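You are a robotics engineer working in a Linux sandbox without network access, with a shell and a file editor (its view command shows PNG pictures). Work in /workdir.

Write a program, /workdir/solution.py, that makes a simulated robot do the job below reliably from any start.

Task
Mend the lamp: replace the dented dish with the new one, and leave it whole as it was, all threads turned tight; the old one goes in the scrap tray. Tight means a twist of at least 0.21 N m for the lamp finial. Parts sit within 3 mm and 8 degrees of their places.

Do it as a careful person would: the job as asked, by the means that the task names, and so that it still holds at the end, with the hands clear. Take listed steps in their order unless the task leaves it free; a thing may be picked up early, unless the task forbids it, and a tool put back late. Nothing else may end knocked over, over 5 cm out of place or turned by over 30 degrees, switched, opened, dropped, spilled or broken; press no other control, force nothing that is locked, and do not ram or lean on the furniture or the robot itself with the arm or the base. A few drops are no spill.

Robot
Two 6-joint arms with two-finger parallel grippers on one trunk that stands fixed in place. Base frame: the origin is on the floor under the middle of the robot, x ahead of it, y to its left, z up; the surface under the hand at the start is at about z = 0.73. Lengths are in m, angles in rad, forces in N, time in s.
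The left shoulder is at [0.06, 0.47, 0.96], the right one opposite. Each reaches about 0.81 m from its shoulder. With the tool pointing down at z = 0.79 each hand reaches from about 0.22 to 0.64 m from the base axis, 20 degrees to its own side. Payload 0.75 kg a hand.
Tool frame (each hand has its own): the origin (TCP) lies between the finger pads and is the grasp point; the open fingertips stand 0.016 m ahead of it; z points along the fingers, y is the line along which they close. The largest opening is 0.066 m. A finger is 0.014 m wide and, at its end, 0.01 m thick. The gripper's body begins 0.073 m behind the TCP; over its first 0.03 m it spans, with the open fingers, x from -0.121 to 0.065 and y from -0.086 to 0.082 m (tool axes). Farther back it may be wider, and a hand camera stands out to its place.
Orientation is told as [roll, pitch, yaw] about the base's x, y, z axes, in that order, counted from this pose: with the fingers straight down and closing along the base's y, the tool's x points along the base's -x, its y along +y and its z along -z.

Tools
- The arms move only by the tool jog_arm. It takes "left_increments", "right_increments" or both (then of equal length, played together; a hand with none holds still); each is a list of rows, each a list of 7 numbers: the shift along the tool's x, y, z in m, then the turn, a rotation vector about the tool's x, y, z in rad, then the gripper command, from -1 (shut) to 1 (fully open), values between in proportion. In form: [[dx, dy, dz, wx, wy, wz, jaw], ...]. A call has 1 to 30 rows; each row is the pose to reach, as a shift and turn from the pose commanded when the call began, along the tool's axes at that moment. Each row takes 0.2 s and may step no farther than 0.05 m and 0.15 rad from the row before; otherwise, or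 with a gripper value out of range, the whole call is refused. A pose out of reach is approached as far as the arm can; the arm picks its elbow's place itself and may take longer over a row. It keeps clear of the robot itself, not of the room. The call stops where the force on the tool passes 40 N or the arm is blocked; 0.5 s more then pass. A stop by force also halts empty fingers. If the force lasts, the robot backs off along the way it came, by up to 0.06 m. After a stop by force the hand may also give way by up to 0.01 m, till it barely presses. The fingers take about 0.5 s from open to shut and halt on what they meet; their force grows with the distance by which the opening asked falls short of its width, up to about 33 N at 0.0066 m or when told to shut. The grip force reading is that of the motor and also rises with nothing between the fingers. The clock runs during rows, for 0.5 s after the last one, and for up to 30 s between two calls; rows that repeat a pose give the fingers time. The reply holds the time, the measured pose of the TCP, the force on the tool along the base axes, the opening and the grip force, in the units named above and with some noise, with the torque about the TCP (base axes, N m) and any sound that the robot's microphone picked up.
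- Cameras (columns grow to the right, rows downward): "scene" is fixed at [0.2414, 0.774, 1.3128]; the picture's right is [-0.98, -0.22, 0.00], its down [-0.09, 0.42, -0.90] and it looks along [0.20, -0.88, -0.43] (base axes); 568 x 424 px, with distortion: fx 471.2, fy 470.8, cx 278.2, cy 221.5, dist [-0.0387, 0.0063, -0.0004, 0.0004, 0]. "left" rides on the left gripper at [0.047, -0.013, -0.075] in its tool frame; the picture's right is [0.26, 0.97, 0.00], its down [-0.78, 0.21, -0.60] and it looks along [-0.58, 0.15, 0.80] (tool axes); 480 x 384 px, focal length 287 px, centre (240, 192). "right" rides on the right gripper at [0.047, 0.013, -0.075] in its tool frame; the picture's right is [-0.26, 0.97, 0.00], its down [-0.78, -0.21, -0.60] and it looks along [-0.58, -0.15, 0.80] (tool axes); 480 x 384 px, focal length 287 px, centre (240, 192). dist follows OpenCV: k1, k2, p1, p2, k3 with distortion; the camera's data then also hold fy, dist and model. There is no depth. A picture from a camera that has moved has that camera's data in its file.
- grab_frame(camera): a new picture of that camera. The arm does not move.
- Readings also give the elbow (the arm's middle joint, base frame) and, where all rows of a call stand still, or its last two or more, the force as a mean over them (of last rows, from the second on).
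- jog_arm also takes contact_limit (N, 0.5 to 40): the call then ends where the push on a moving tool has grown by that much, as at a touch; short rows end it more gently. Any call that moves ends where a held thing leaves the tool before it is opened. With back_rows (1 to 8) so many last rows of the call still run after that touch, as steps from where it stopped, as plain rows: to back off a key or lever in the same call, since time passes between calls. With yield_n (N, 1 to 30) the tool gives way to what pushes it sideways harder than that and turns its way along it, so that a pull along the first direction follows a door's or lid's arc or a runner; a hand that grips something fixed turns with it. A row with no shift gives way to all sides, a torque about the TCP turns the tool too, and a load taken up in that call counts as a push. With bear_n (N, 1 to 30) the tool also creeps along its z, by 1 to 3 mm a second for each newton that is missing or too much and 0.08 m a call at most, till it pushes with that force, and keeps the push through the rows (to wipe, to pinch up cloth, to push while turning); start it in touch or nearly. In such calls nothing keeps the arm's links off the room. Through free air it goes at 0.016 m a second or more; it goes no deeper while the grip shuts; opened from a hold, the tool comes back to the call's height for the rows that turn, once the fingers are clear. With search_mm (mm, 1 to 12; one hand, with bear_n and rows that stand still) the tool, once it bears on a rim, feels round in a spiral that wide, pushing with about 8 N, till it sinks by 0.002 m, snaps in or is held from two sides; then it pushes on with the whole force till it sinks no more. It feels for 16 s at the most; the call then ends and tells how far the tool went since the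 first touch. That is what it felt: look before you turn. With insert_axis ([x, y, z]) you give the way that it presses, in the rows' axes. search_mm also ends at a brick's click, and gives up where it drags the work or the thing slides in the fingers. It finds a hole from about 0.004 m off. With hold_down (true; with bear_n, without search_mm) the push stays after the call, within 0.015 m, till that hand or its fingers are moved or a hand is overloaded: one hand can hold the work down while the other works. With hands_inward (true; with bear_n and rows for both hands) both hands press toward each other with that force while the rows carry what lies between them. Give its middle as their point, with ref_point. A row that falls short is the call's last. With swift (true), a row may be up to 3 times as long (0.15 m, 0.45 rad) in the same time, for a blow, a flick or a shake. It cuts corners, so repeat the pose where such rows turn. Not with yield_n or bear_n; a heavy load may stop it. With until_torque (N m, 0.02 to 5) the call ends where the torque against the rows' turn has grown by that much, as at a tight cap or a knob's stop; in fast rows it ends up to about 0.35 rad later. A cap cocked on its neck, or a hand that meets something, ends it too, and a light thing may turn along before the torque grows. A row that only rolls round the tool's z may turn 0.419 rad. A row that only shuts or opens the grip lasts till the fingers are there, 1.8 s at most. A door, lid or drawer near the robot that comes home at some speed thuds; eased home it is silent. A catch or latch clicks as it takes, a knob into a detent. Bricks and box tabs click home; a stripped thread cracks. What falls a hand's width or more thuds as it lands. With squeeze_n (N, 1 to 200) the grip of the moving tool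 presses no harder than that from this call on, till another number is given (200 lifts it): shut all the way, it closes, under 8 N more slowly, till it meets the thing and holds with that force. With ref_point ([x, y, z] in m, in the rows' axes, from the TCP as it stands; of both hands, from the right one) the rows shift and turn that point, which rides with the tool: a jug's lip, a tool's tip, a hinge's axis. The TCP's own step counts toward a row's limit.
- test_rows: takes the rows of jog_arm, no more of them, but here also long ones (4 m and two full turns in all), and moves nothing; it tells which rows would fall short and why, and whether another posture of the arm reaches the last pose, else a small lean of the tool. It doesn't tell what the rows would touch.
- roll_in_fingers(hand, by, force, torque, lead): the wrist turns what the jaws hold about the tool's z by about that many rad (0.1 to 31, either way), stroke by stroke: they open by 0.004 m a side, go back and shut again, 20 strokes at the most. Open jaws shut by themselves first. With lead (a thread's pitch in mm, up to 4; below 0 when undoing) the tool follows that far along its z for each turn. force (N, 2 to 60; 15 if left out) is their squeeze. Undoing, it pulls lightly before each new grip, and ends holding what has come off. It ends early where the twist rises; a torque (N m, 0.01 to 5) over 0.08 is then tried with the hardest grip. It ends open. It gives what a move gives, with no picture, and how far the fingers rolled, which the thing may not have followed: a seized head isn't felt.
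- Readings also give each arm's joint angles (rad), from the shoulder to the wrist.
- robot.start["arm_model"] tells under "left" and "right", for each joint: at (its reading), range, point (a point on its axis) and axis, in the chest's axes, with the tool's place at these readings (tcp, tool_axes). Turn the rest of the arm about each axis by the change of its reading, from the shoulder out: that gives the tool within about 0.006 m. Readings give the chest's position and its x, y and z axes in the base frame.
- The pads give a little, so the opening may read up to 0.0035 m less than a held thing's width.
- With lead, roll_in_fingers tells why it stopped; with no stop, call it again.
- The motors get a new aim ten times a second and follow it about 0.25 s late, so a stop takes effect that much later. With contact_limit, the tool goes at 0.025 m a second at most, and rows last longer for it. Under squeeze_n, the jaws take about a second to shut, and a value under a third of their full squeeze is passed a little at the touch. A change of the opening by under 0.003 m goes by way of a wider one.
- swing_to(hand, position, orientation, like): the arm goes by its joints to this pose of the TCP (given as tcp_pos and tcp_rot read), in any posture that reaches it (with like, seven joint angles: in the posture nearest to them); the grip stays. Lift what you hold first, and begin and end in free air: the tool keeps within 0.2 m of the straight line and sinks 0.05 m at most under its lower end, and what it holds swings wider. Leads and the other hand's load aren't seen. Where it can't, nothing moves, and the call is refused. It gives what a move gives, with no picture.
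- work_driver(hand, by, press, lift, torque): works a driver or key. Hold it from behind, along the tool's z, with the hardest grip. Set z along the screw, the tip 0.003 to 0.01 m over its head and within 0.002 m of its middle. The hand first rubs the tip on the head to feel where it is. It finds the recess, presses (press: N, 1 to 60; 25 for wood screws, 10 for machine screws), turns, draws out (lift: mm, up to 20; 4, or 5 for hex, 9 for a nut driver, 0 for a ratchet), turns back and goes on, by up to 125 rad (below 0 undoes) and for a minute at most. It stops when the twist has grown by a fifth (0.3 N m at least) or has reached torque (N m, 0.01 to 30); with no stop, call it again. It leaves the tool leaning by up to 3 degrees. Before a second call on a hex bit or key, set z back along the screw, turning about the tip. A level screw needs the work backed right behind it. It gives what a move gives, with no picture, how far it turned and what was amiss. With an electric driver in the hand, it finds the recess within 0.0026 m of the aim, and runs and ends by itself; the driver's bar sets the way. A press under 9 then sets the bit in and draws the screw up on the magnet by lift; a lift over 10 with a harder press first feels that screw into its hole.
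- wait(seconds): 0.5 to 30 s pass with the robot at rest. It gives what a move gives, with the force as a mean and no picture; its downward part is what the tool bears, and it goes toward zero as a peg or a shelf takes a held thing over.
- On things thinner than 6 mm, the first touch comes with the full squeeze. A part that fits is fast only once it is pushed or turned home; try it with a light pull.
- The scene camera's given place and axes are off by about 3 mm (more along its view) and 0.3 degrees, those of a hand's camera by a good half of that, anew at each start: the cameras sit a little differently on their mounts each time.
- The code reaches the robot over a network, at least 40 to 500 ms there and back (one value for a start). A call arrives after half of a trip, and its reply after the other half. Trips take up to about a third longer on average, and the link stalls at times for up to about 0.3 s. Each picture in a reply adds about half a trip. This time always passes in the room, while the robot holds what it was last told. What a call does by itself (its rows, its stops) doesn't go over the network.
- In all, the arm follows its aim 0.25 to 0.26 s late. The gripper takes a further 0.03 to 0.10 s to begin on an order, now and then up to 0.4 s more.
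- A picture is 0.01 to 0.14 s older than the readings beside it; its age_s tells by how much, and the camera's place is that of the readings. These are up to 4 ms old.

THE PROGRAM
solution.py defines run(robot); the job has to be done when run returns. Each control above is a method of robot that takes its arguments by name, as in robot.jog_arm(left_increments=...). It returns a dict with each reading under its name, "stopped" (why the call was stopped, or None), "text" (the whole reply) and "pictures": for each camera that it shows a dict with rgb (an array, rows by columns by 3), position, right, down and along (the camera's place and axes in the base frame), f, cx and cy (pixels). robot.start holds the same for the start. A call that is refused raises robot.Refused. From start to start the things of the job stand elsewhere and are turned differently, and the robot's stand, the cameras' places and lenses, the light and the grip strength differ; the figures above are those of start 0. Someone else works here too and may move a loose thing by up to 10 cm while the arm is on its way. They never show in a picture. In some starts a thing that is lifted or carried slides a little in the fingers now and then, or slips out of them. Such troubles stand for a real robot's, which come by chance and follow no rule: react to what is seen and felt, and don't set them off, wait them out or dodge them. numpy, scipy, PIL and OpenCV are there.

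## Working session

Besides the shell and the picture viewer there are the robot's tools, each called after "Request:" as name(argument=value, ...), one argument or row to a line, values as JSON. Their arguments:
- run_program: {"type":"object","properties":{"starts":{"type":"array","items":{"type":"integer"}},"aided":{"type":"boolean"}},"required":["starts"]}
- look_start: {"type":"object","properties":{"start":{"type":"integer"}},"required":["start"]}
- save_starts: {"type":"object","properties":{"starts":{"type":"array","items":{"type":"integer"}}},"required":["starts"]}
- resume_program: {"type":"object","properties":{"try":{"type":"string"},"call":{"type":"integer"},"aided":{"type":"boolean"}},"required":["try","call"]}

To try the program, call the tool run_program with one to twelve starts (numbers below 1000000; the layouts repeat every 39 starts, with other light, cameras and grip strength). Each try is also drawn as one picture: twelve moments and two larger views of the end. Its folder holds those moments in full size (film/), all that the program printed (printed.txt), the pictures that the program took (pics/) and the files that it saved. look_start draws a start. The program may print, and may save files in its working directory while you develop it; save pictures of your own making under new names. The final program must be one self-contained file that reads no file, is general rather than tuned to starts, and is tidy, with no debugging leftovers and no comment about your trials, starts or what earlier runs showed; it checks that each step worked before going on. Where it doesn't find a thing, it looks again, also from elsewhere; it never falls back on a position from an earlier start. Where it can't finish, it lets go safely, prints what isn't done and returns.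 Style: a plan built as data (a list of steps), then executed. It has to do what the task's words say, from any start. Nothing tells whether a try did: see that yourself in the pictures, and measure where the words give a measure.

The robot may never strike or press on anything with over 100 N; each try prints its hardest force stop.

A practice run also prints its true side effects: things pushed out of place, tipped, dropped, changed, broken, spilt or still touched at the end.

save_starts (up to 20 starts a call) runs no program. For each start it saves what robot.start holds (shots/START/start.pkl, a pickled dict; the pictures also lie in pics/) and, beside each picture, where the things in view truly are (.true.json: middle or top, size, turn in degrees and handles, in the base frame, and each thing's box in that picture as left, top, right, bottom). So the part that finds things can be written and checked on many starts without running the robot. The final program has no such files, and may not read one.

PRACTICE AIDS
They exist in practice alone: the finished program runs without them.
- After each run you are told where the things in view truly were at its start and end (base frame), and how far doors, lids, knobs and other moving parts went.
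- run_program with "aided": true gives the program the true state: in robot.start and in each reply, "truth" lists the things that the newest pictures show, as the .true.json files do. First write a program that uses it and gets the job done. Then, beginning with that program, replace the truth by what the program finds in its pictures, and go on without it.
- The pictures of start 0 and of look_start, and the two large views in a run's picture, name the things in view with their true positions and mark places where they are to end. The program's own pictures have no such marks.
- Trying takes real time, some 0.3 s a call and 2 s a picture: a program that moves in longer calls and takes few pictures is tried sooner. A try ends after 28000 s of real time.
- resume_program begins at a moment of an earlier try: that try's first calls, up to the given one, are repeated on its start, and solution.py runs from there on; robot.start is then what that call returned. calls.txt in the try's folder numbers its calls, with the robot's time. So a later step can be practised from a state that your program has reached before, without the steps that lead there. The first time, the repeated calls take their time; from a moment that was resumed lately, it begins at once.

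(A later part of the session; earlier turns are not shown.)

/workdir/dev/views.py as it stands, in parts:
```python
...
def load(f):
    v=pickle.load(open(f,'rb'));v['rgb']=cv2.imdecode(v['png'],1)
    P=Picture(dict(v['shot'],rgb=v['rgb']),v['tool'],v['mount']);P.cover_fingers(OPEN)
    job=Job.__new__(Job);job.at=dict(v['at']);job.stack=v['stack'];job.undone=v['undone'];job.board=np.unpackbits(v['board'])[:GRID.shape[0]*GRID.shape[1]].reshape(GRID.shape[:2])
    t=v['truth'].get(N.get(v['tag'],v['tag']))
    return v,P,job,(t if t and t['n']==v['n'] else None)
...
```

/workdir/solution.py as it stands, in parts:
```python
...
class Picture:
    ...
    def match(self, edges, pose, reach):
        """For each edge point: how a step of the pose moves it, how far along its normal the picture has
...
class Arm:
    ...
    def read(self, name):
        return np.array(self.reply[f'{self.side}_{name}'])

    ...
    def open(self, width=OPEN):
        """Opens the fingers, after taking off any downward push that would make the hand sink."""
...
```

View /workdir/runs/043_start208/film.png

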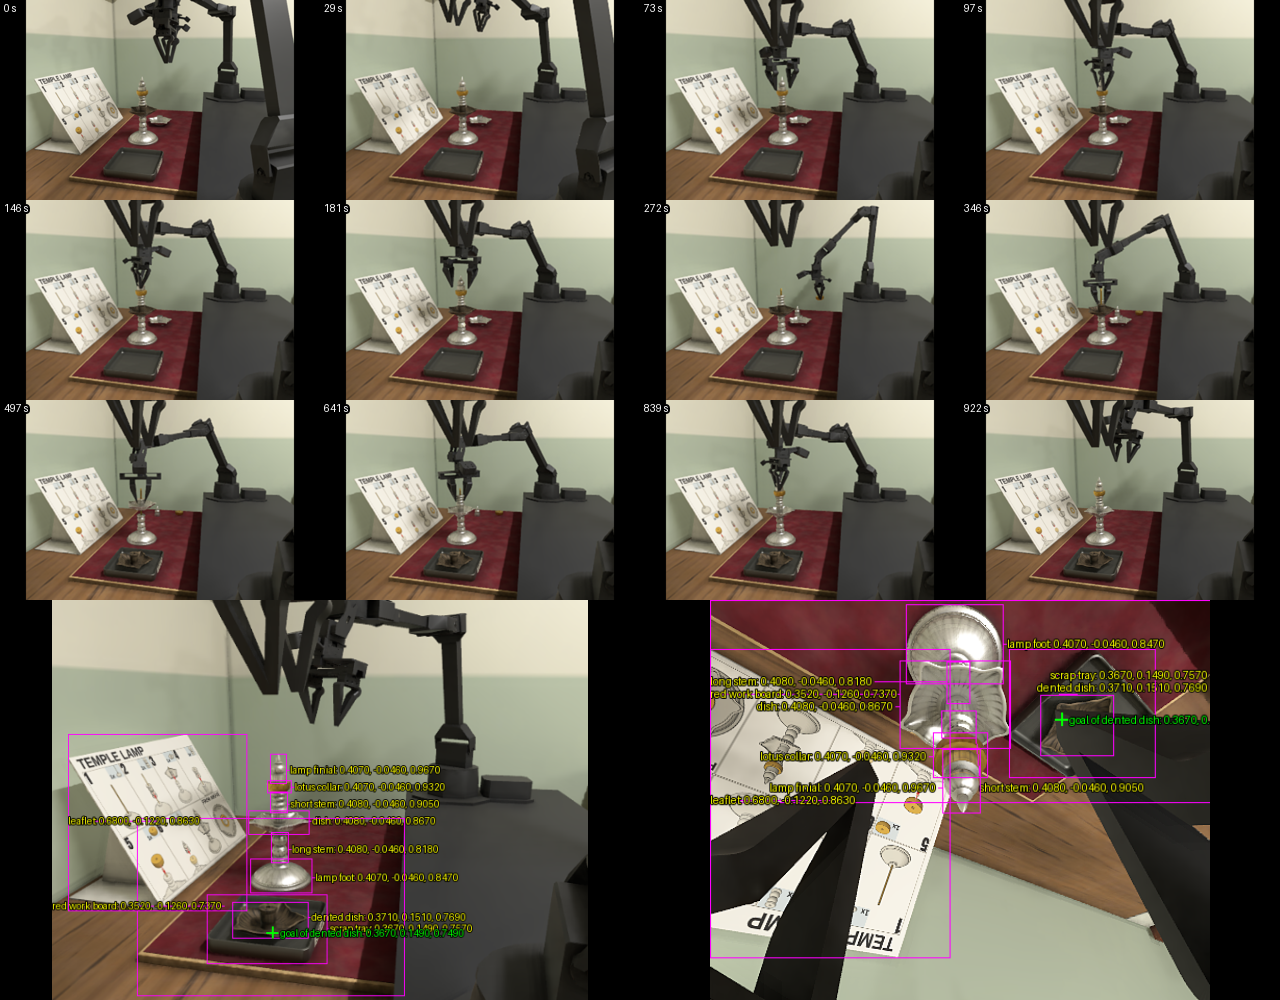

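```bash
cd /workdir; cp solution.py dev/final_v1.py; python - <<'E'
import os,re,collections,glob,json
by=collections.defaultdict(list)
for d in sorted(os.listdir('runs')):
    m=re.match(r'(\d+)_start(\d+)',d)
    if not m: continue
    p=f'runs/{d}/printed.txt'
    t=open(p).read() if os.path.exists(p) else ''
    by[int(m[2])%39].append(m[1]+('+' if 'mended' in t else '-'))
for k in range(39):
    f=glob.glob(f'shots/{k}/pics/*scene.true.json')
    s=''
    if f:
        th={t['name']:t for t in json.load(open(f[0]))['things']}
        s=' '.join(f"{n[:4]}{th[n].get('centre',[0,0])[:2]}" for n in ('lamp foot','dish','scrap tray') if n in th)
    print(k,s,by[k][-5:])
E
grep -n -i "slip\|left the tool" runs/043_start208/calls.txt | head
```

```text
0 lamp[0.403, -0.126] dish[0.57, -0.162] scra[0.512, 0.16] ['023-', '024-', '030-', '032-', '038+']
1 lamp[0.412, 0.039] dish[0.375, -0.281] scra[0.415, 0.263] ['018-', '023-', '029+', '036-', '037+']
2 lamp[0.306, 0.107] dish[0.395, -0.204] scra[0.355, 0.31] ['028-', '030-', '032+', '038+', '039+']
3 lamp[0.359, -0.101] dish[0.398, -0.337] scra[0.417, 0.249] ['025+', '030-', '031+', '032-', '037+']
4 lamp[0.334, -0.052] dish[0.329, -0.289] scra[0.462, 0.273] ['030-', '031+', '033-', '037-', '038+']
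5 lamp[0.332, -0.145] dish[0.431, -0.344] scra[0.406, 0.085] ['023-', '030-', '032+', '036+', '042+']
6 lamp[0.377, -0.045] dish[0.367, -0.321] scra[0.457, 0.255] ['025-', '030-', '033-', '037+', '042+']
7 lamp[0.411, -0.041] dish[0.432, -0.223] scra[0.417, 0.202] ['016-', '023-', '029+', '042+']
8 lamp[0.483, -0.105] dish[0.366, -0.29] scra[0.417, 0.249] ['018-', '022+', '023-', '036+', '042+']
9 lamp[0.341, -0.151] dish[0.501, -0.239] scra[0.467, 0.149] ['029+', '030-', '033-', '037+', '042+']
10 lamp[0.399, -0.088] dish[0.356, -0.273] scra[0.456, 0.244] ['028-', '030-', '032-', '036+', '042+']
11 lamp[0.439, 0.04] dish[0.463, -0.269] scra[0.468, 0.232] ['032+', '033-', '039+', '043+']
12 lamp[0.452, -0.11] dish[0.476, -0.331] scra[0.467, 0.099] ['030-', '032+', '038+', '039+', '043+']
13 lamp[0.398, -0.054] dish[0.369, -0.245] scra[0.367, 0.149] ['035-', '036+', '038-', '039+', '043+']
14 lamp[0.35, -0.182] dish[0.524, -0.212] scra[0.464, 0.167] ['033-', '034+', '035-', '037+', '043+']
15 lamp[0.34, -0.048] dish[0.455, -0.351] scra[0.471, 0.212] ['033-', '034+', '035-', '038+', '043+']
16 lamp[0.409, 0.009] dish[0.32, -0.141] scra[0.419, 0.208] ['032+', '033-', '037+', '039+', '043+']
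17 lamp[0.481, 0.098] dish[0.484, -0.068] scra[0.455, 0.307] ['034+', '036+']
18 lamp[0.373, 0.004] dish[0.355, -0.296] scra[0.471, 0.248] []
19 lamp[0.378, -0.021] dish[0.334, -0.314] scra[0.369, 0.202] ['023-', '034+', '036-', '037+']
20 lamp[0.418, -0.114] dish[0.37, -0.324] scra[0.369, 0.203] ['027-', '028-', '034+', '035-', '037+']
21 lamp[0.391, -0.135] dish[0.351, -0.339] scra[0.409, 0.203] ['034+', '036+', '038+']
22 lamp[0.514, -0.106] dish[0.336, -0.243] scra[0.456, 0.234] ['022+', '023-', '029-', '032+', '033-']
23 lamp[0.336, -0.068] dish[0.333, -0.232] scra[0.368, 0.147] ['028-', '034-', '036-', '037+', '038+']
24 lamp[0.306, 0.056] dish[0.335, -0.116] scra[0.364, 0.307] ['034+', '037+']
25 lamp[0.342, 0.002] dish[0.378, -0.265] scra[0.456, 0.252] ['023-', '029-', '032+']
26 lamp[0.347, -0.012] dish[0.429, -0.298] scra[0.461, 0.253] ['023-', '034-', '036+', '037+', '039+']
27 lamp[0.376, -0.12] dish[0.311, -0.341] scra[0.417, 0.199] ['033-', '039+']
28 lamp[0.475, -0.065] dish[0.329, -0.308] scra[0.469, 0.167] ['032+', '033-']
29 lamp[0.391, 0.048] dish[0.461, -0.294] scra[0.468, 0.237] ['034-', '036+', '038+']
30 lamp[0.376, 0.037] dish[0.385, -0.293] scra[0.469, 0.246] ['038+', '039+']
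31 lamp[0.445, 0.04] dish[0.423, -0.141] scra[0.472, 0.233] ['032+', '033-']
32 lamp[0.349, -0.191] dish[0.463, -0.373] scra[0, 0] ['038+']
33 lamp[0.374, -0.178] dish[0.361, -0.372] scra[0.467, 0.099] ['039-', '040-', '041-']
34 lamp[0.297, 0.016] dish[0.363, -0.222] scra[0.362, 0.26] ['039+']
35 lamp[0.474, -0.146] dish[0.343, -0.329] scra[0.462, 0.186] ['022-', '023-', '025+']
36 lamp[0.379, -0.003] dish[0.466, -0.253] scra[0.467, 0.199] ['034+', '036+']
37 lamp[0.299, -0.16] dish[0.451, -0.374] scra[0, 0] ['038+']
38 lamp[0.454, -0.06] dish[0.342, -0.322] scra[0.465, 0.133] []
```

Request:
run_program(
  starts=[213,233,217,230,228],
  aided=false,
)

```text
start 213: the program ran to its end; ended at 1594 s after 748 calls; force stops 0; side effects: none; picture: runs/044_start213/film.png
truly, at the start (base frame, m): lamp foot middle [0.373, 0.004, 0.847], turned -141.0 degrees; long stem middle [0.373, 0.004, 0.818], turned -141.0 degrees; dish middle [0.354, -0.296, 0.765], turned -47.0 degrees; short stem middle [0.373, 0.004, 0.905], turned -141.0 degrees; lotus collar middle [0.373, 0.004, 0.932], turned -141.0 degrees; lamp finial middle [0.373, 0.004, 0.967], turned -141.0 degrees; dented dish middle [0.373, 0.004, 0.867], turned -141.0 degrees; scrap tray top [0.471, 0.248, 0.749], turned -91.0 degrees; scrap tray middle [0.471, 0.248, 0.757], turned -91.0 degrees; red work board middle [0.45, -0.026, 0.737], turned -91.0 degrees
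truly, at the end (base frame, m): lamp foot middle [0.372, 0.015, 0.847], turned -154.0 degrees; long stem middle [0.372, 0.015, 0.818], turned -154.0 degrees; dish middle [0.372, 0.016, 0.867], turned -82.0 degrees; short stem middle [0.372, 0.016, 0.905], turned -155.0 degrees; lotus collar middle [0.372, 0.016, 0.932], turned -154.0 degrees; lamp finial middle [0.372, 0.015, 0.967], turned -108.0 degrees; dented dish middle [0.47, 0.245, 0.769], turned -121.0 degrees; scrap tray top [0.471, 0.249, 0.749], turned -91.0 degrees; red work board middle [0.45, -0.026, 0.737], turned -91.0 degrees
The lamp is mended.

start 233: the program ran to its end; ended at 1817 s after 800 calls; force stops 0; side effects: none; picture: runs/044_start233/film.png
truly, at the start (base frame, m): lamp foot middle [0.454, -0.06, 0.847], turned -79.0 degrees; long stem middle [0.454, -0.06, 0.818], turned -79.0 degrees; dish middle [0.342, -0.322, 0.765], turned -157.0 degrees; short stem middle [0.454, -0.06, 0.905], turned -79.0 degrees; lotus collar middle [0.454, -0.06, 0.932], turned -79.0 degrees; lamp finial middle [0.454, -0.06, 0.967], turned -79.0 degrees; dented dish middle [0.454, -0.06, 0.867], turned -79.0 degrees; scrap tray top [0.465, 0.133, 0.749], turned -90.0 degrees; red work board middle [0.449, -0.142, 0.737], turned -90.0 degrees; scrap tray middle [0.465, 0.133, 0.757], turned -90.0 degrees
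truly, at the end (base frame, m): lamp foot middle [0.458, -0.054, 0.847], turned -82.0 degrees; long stem middle [0.458, -0.054, 0.818], turned -83.0 degrees; dish middle [0.457, -0.054, 0.867], turned -83.0 degrees; short stem middle [0.457, -0.054, 0.905], turned -82.0 degrees; lotus collar middle [0.457, -0.054, 0.932], turned -85.0 degrees; lamp finial middle [0.458, -0.054, 0.967], turned 0.0 degrees; dented dish middle [0.462, 0.129, 0.769], turned -171.0 degrees; scrap tray top [0.466, 0.134, 0.749], turned -90.0 degrees; red work board middle [0.45, -0.141, 0.737], turned -90.0 degrees; scrap tray middle [0.466, 0.134, 0.757], turned -90.0 degrees; leaflet middle [0.75, -0.127, 0.863], turned -91.0 degrees
The lamp is mended.

start 217: the program ran to its end; ended at 1744 s after 827 calls; force stops 0; side effects: none; picture: runs/044_start217/film.png
truly, at the start (base frame, m): lamp foot middle [0.514, -0.106, 0.847], turned -146.0 degrees; long stem middle [0.514, -0.106, 0.818], turned -146.0 degrees; dish middle [0.336, -0.243, 0.765], turned 159.0 degrees; short stem middle [0.514, -0.106, 0.905], turned -146.0 degrees; lotus collar middle [0.514, -0.106, 0.932], turned -146.0 degrees; lamp finial middle [0.514, -0.106, 0.967], turned -146.0 degrees; dented dish middle [0.514, -0.106, 0.867], turned -146.0 degrees; scrap tray top [0.456, 0.234, 0.749], turned -89.0 degrees; red work board middle [0.444, -0.041, 0.737], turned -89.0 degrees; scrap tray middle [0.456, 0.234, 0.757], turned -89.0 degrees
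truly, at the end (base frame, m): lamp foot middle [0.518, -0.095, 0.847], turned -135.0 degrees; long stem middle [0.519, -0.095, 0.818], turned -135.0 degrees; dish middle [0.519, -0.095, 0.867], turned 152.0 degrees; short stem middle [0.519, -0.095, 0.905], turned -132.0 degrees; lotus collar middle [0.519, -0.095, 0.932], turned -107.0 degrees; lamp finial middle [0.518, -0.095, 0.967], turned -82.0 degrees; dented dish middle [0.452, 0.236, 0.769], turned 44.0 degrees; scrap tray top [0.457, 0.235, 0.749], turned -89.0 degrees; red work board middle [0.445, -0.04, 0.737], turned -89.0 degrees; leaflet middle [0.774, -0.046, 0.863], turned -92.0 degrees
The lamp is mended.

start 230: the program ran to its end; ended at 895 s after 426 calls; force stops 0; side effects: none; picture: runs/044_start230/film.png
truly, at the start (base frame, m): lamp foot middle [0.474, -0.146, 0.847], turned -82.0 degrees; long stem middle [0.474, -0.146, 0.818], turned -82.0 degrees; dish middle [0.343, -0.329, 0.765], turned 22.0 degrees; short stem middle [0.474, -0.146, 0.905], turned -82.0 degrees; lotus collar middle [0.474, -0.146, 0.932], turned -82.0 degrees; lamp finial middle [0.474, -0.146, 0.967], turned -82.0 degrees; dented dish middle [0.474, -0.146, 0.867], turned -82.0 degrees; scrap tray top [0.462, 0.186, 0.749], turned -90.0 degrees; scrap tray middle [0.462, 0.186, 0.757], turned -90.0 degrees; red work board middle [0.448, -0.089, 0.737], turned -90.0 degrees
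truly, at the end (base frame, m): lamp foot middle [0.474, -0.149, 0.847], turned -84.0 degrees; long stem middle [0.474, -0.149, 0.818], turned -84.0 degrees; dish middle [0.475, -0.149, 0.867], turned -81.0 degrees; short stem middle [0.475, -0.149, 0.905], turned -83.0 degrees; lotus collar middle [0.474, -0.149, 0.932], turned -86.0 degrees; lamp finial middle [0.474, -0.149, 0.967], turned 93.0 degrees; dented dish middle [0.466, 0.184, 0.769], turned -56.0 degrees; scrap tray top [0.462, 0.186, 0.749], turned -90.0 degrees; red work board middle [0.448, -0.089, 0.737], turned -90.0 degrees; leaflet middle [0.75, -0.072, 0.863], turned -89.0 degrees
Could not take off the collar: the collar slipped out of the fingers
The lamp is mended.

start 228: the program ran to its end; ended at 792 s after 402 calls; force stops 0; side effects: none; picture: runs/044_start228/film.png
truly, at the start (base frame, m): lamp foot middle [0.374, -0.178, 0.847], turned -97.0 degrees; long stem middle [0.374, -0.178, 0.818], turned -97.0 degrees; dish middle [0.361, -0.372, 0.765], turned 115.0 degrees; short stem middle [0.374, -0.178, 0.905], turned -97.0 degrees; lotus collar middle [0.374, -0.178, 0.932], turned -97.0 degrees; lamp finial middle [0.374, -0.178, 0.967], turned -97.0 degrees; dented dish middle [0.374, -0.178, 0.867], turned -97.0 degrees; scrap tray top [0.467, 0.099, 0.749], turned -90.0 degrees; red work board middle [0.452, -0.176, 0.737], turned -90.0 degrees
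truly, at the end (base frame, m): lamp foot middle [0.381, -0.16, 0.847], turned -103.0 degrees; long stem middle [0.381, -0.159, 0.818], turned -103.0 degrees; dish middle [0.382, -0.16, 0.867], turned -31.0 degrees; short stem middle [0.381, -0.159, 0.905], turned -102.0 degrees; lotus collar middle [0.381, -0.159, 0.932], turned -102.0 degrees; lamp finial middle [0.381, -0.16, 0.967], turned 71.0 degrees; dented dish middle [0.474, 0.099, 0.769], turned 163.0 degrees; scrap tray top [0.467, 0.099, 0.749], turned -90.0 degrees; red work board middle [0.452, -0.176, 0.737], turned -90.0 degrees
The lamp is mended.
```

```bash
cd /workdir; md5sum solution.py dev/sol.py dev/final_v1.py runs/04[234]_start*/solution.py | awk '{print $1}' | sort | uniq -c; awk 'length>120' solution.py | wc -l; grep -n -i "truth\|pickle\|imwrite\|np\.save\|np\.load\|import os\|time\.sleep" solution.py; for d in runs/04[234]_start*; do echo "$d: $(tr '\n' '|' < $d/printed.txt)"; done; tail -25 runs/044_start217/calls.txt | cut -c1-220
```

```text
     20 fea23b8db254be76ec326cf1eb856ad6
0
runs/042_start200: The lamp is mended.|
runs/042_start201: The lamp is mended.|
runs/042_start202: The lamp is mended.|
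runs/042_start203: The lamp is mended.|
runs/042_start204: The lamp is mended.|
runs/042_start205: The lamp is mended.|
runs/043_start206: The lamp is mended.|
runs/043_start207: The lamp is mended.|
runs/043_start208: Could not take off the short stem: the short stem slipped out of the fingers|Could not put on the short stem: the short stem slipped out of the fingers|The lamp is mended.|
runs/043_start209: The lamp is mended.|
runs/043_start210: The lamp is mended.|
runs/043_start211: The lamp is mended.|
runs/044_start213: The lamp is mended.|
runs/044_start217: The lamp is mended.|
runs/044_start228: The lamp is mended.|
runs/044_start230: Could not take off the collar: the collar slipped out of the fingers|The lamp is mended.|
runs/044_start233: The lamp is mended.|
803 1712.3 s jog_arm
804 1714.5 s jog_arm
805 1714.7 s grab_frame
806 1717.3 s jog_arm
807 1718.9 s jog_arm
808 1720.2 s jog_arm
809 1721.4 s jog_arm
810 1722.3 s jog_arm
811 1723.1 s jog_arm
812 1724.0 s jog_arm
813 1724.8 s jog_arm
814 1725.8 s jog_arm
815 1726.6 s jog_arm
816 1727.5 s jog_arm
817 1728.3 s jog_arm
818 1729.4 s jog_arm
819 1731.7 s jog_arm
820 1731.9 s grab_frame
821 1734.6 s jog_arm
822 1736.3 s jog_arm
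823 1737.5 s jog_arm
824 1738.6 s jog_arm
825 1741.2 s jog_arm
826 1744.1 s jog_arm
827 1744.2 s grab_frame
```

View /workdir/runs/044_start230/film.png

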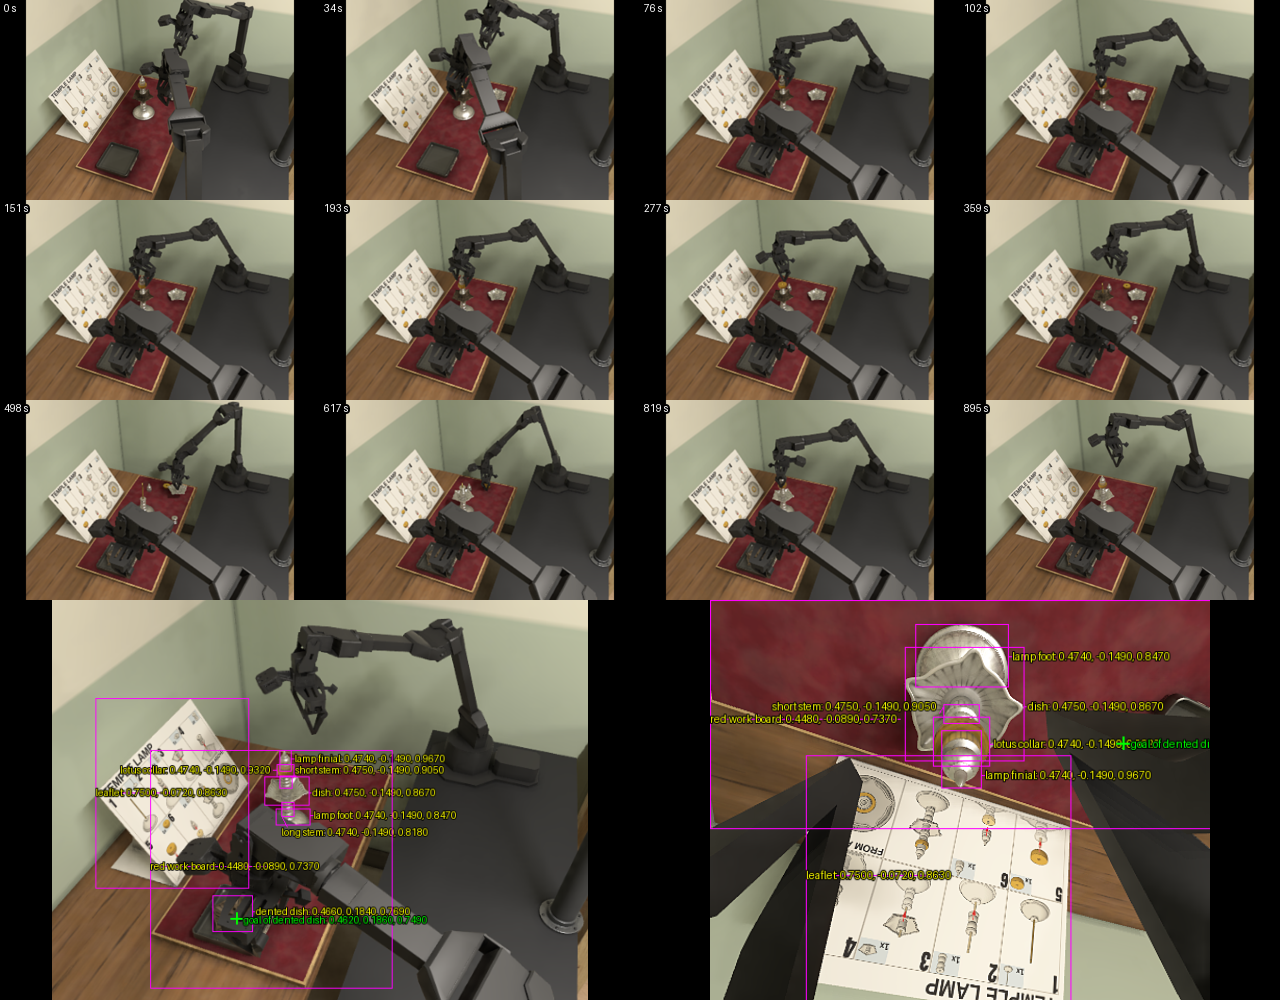

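View /workdir/runs/044_start217/film.png

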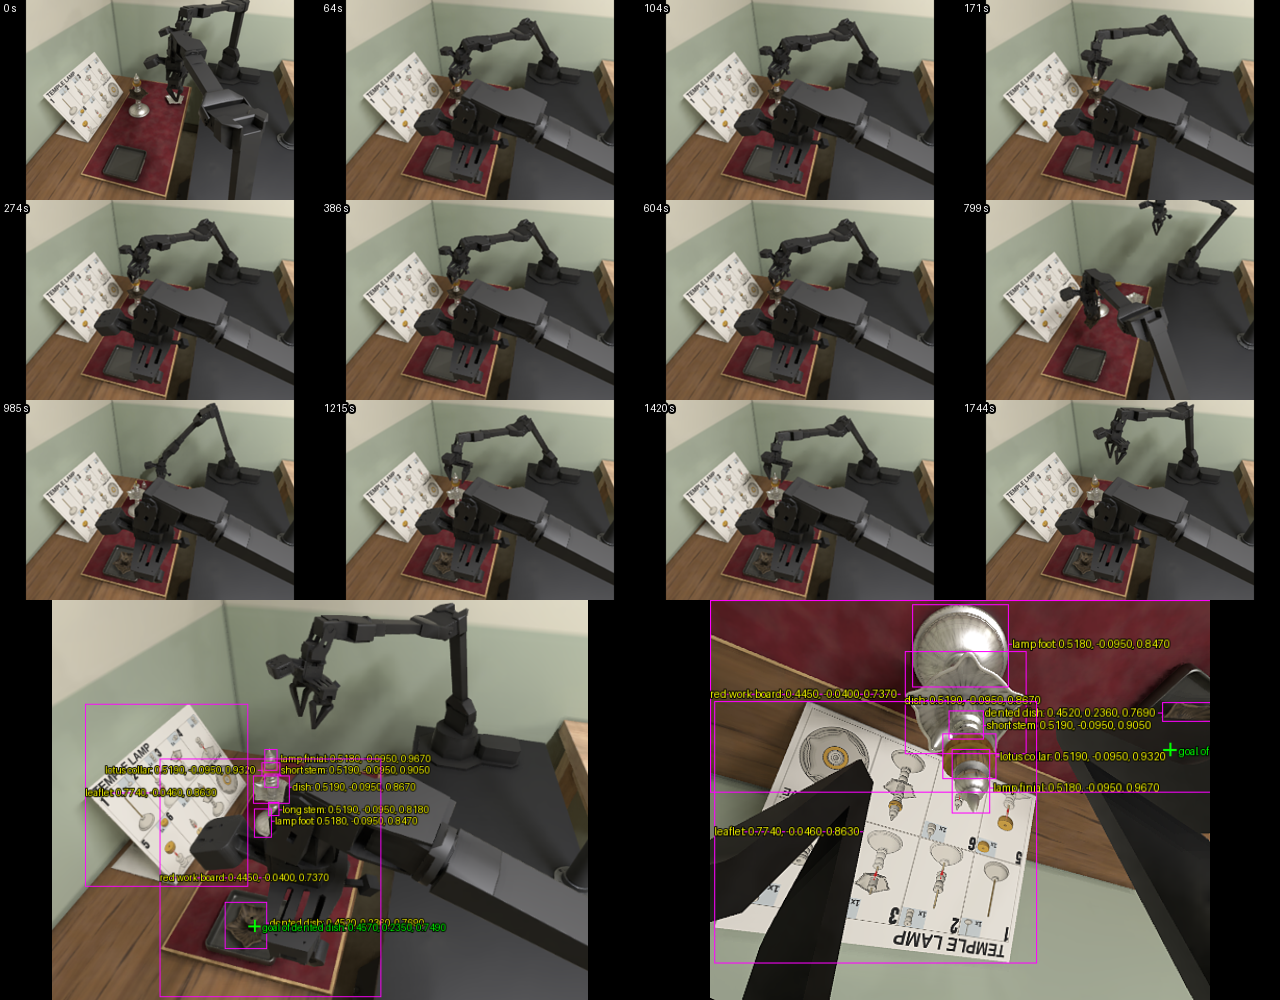

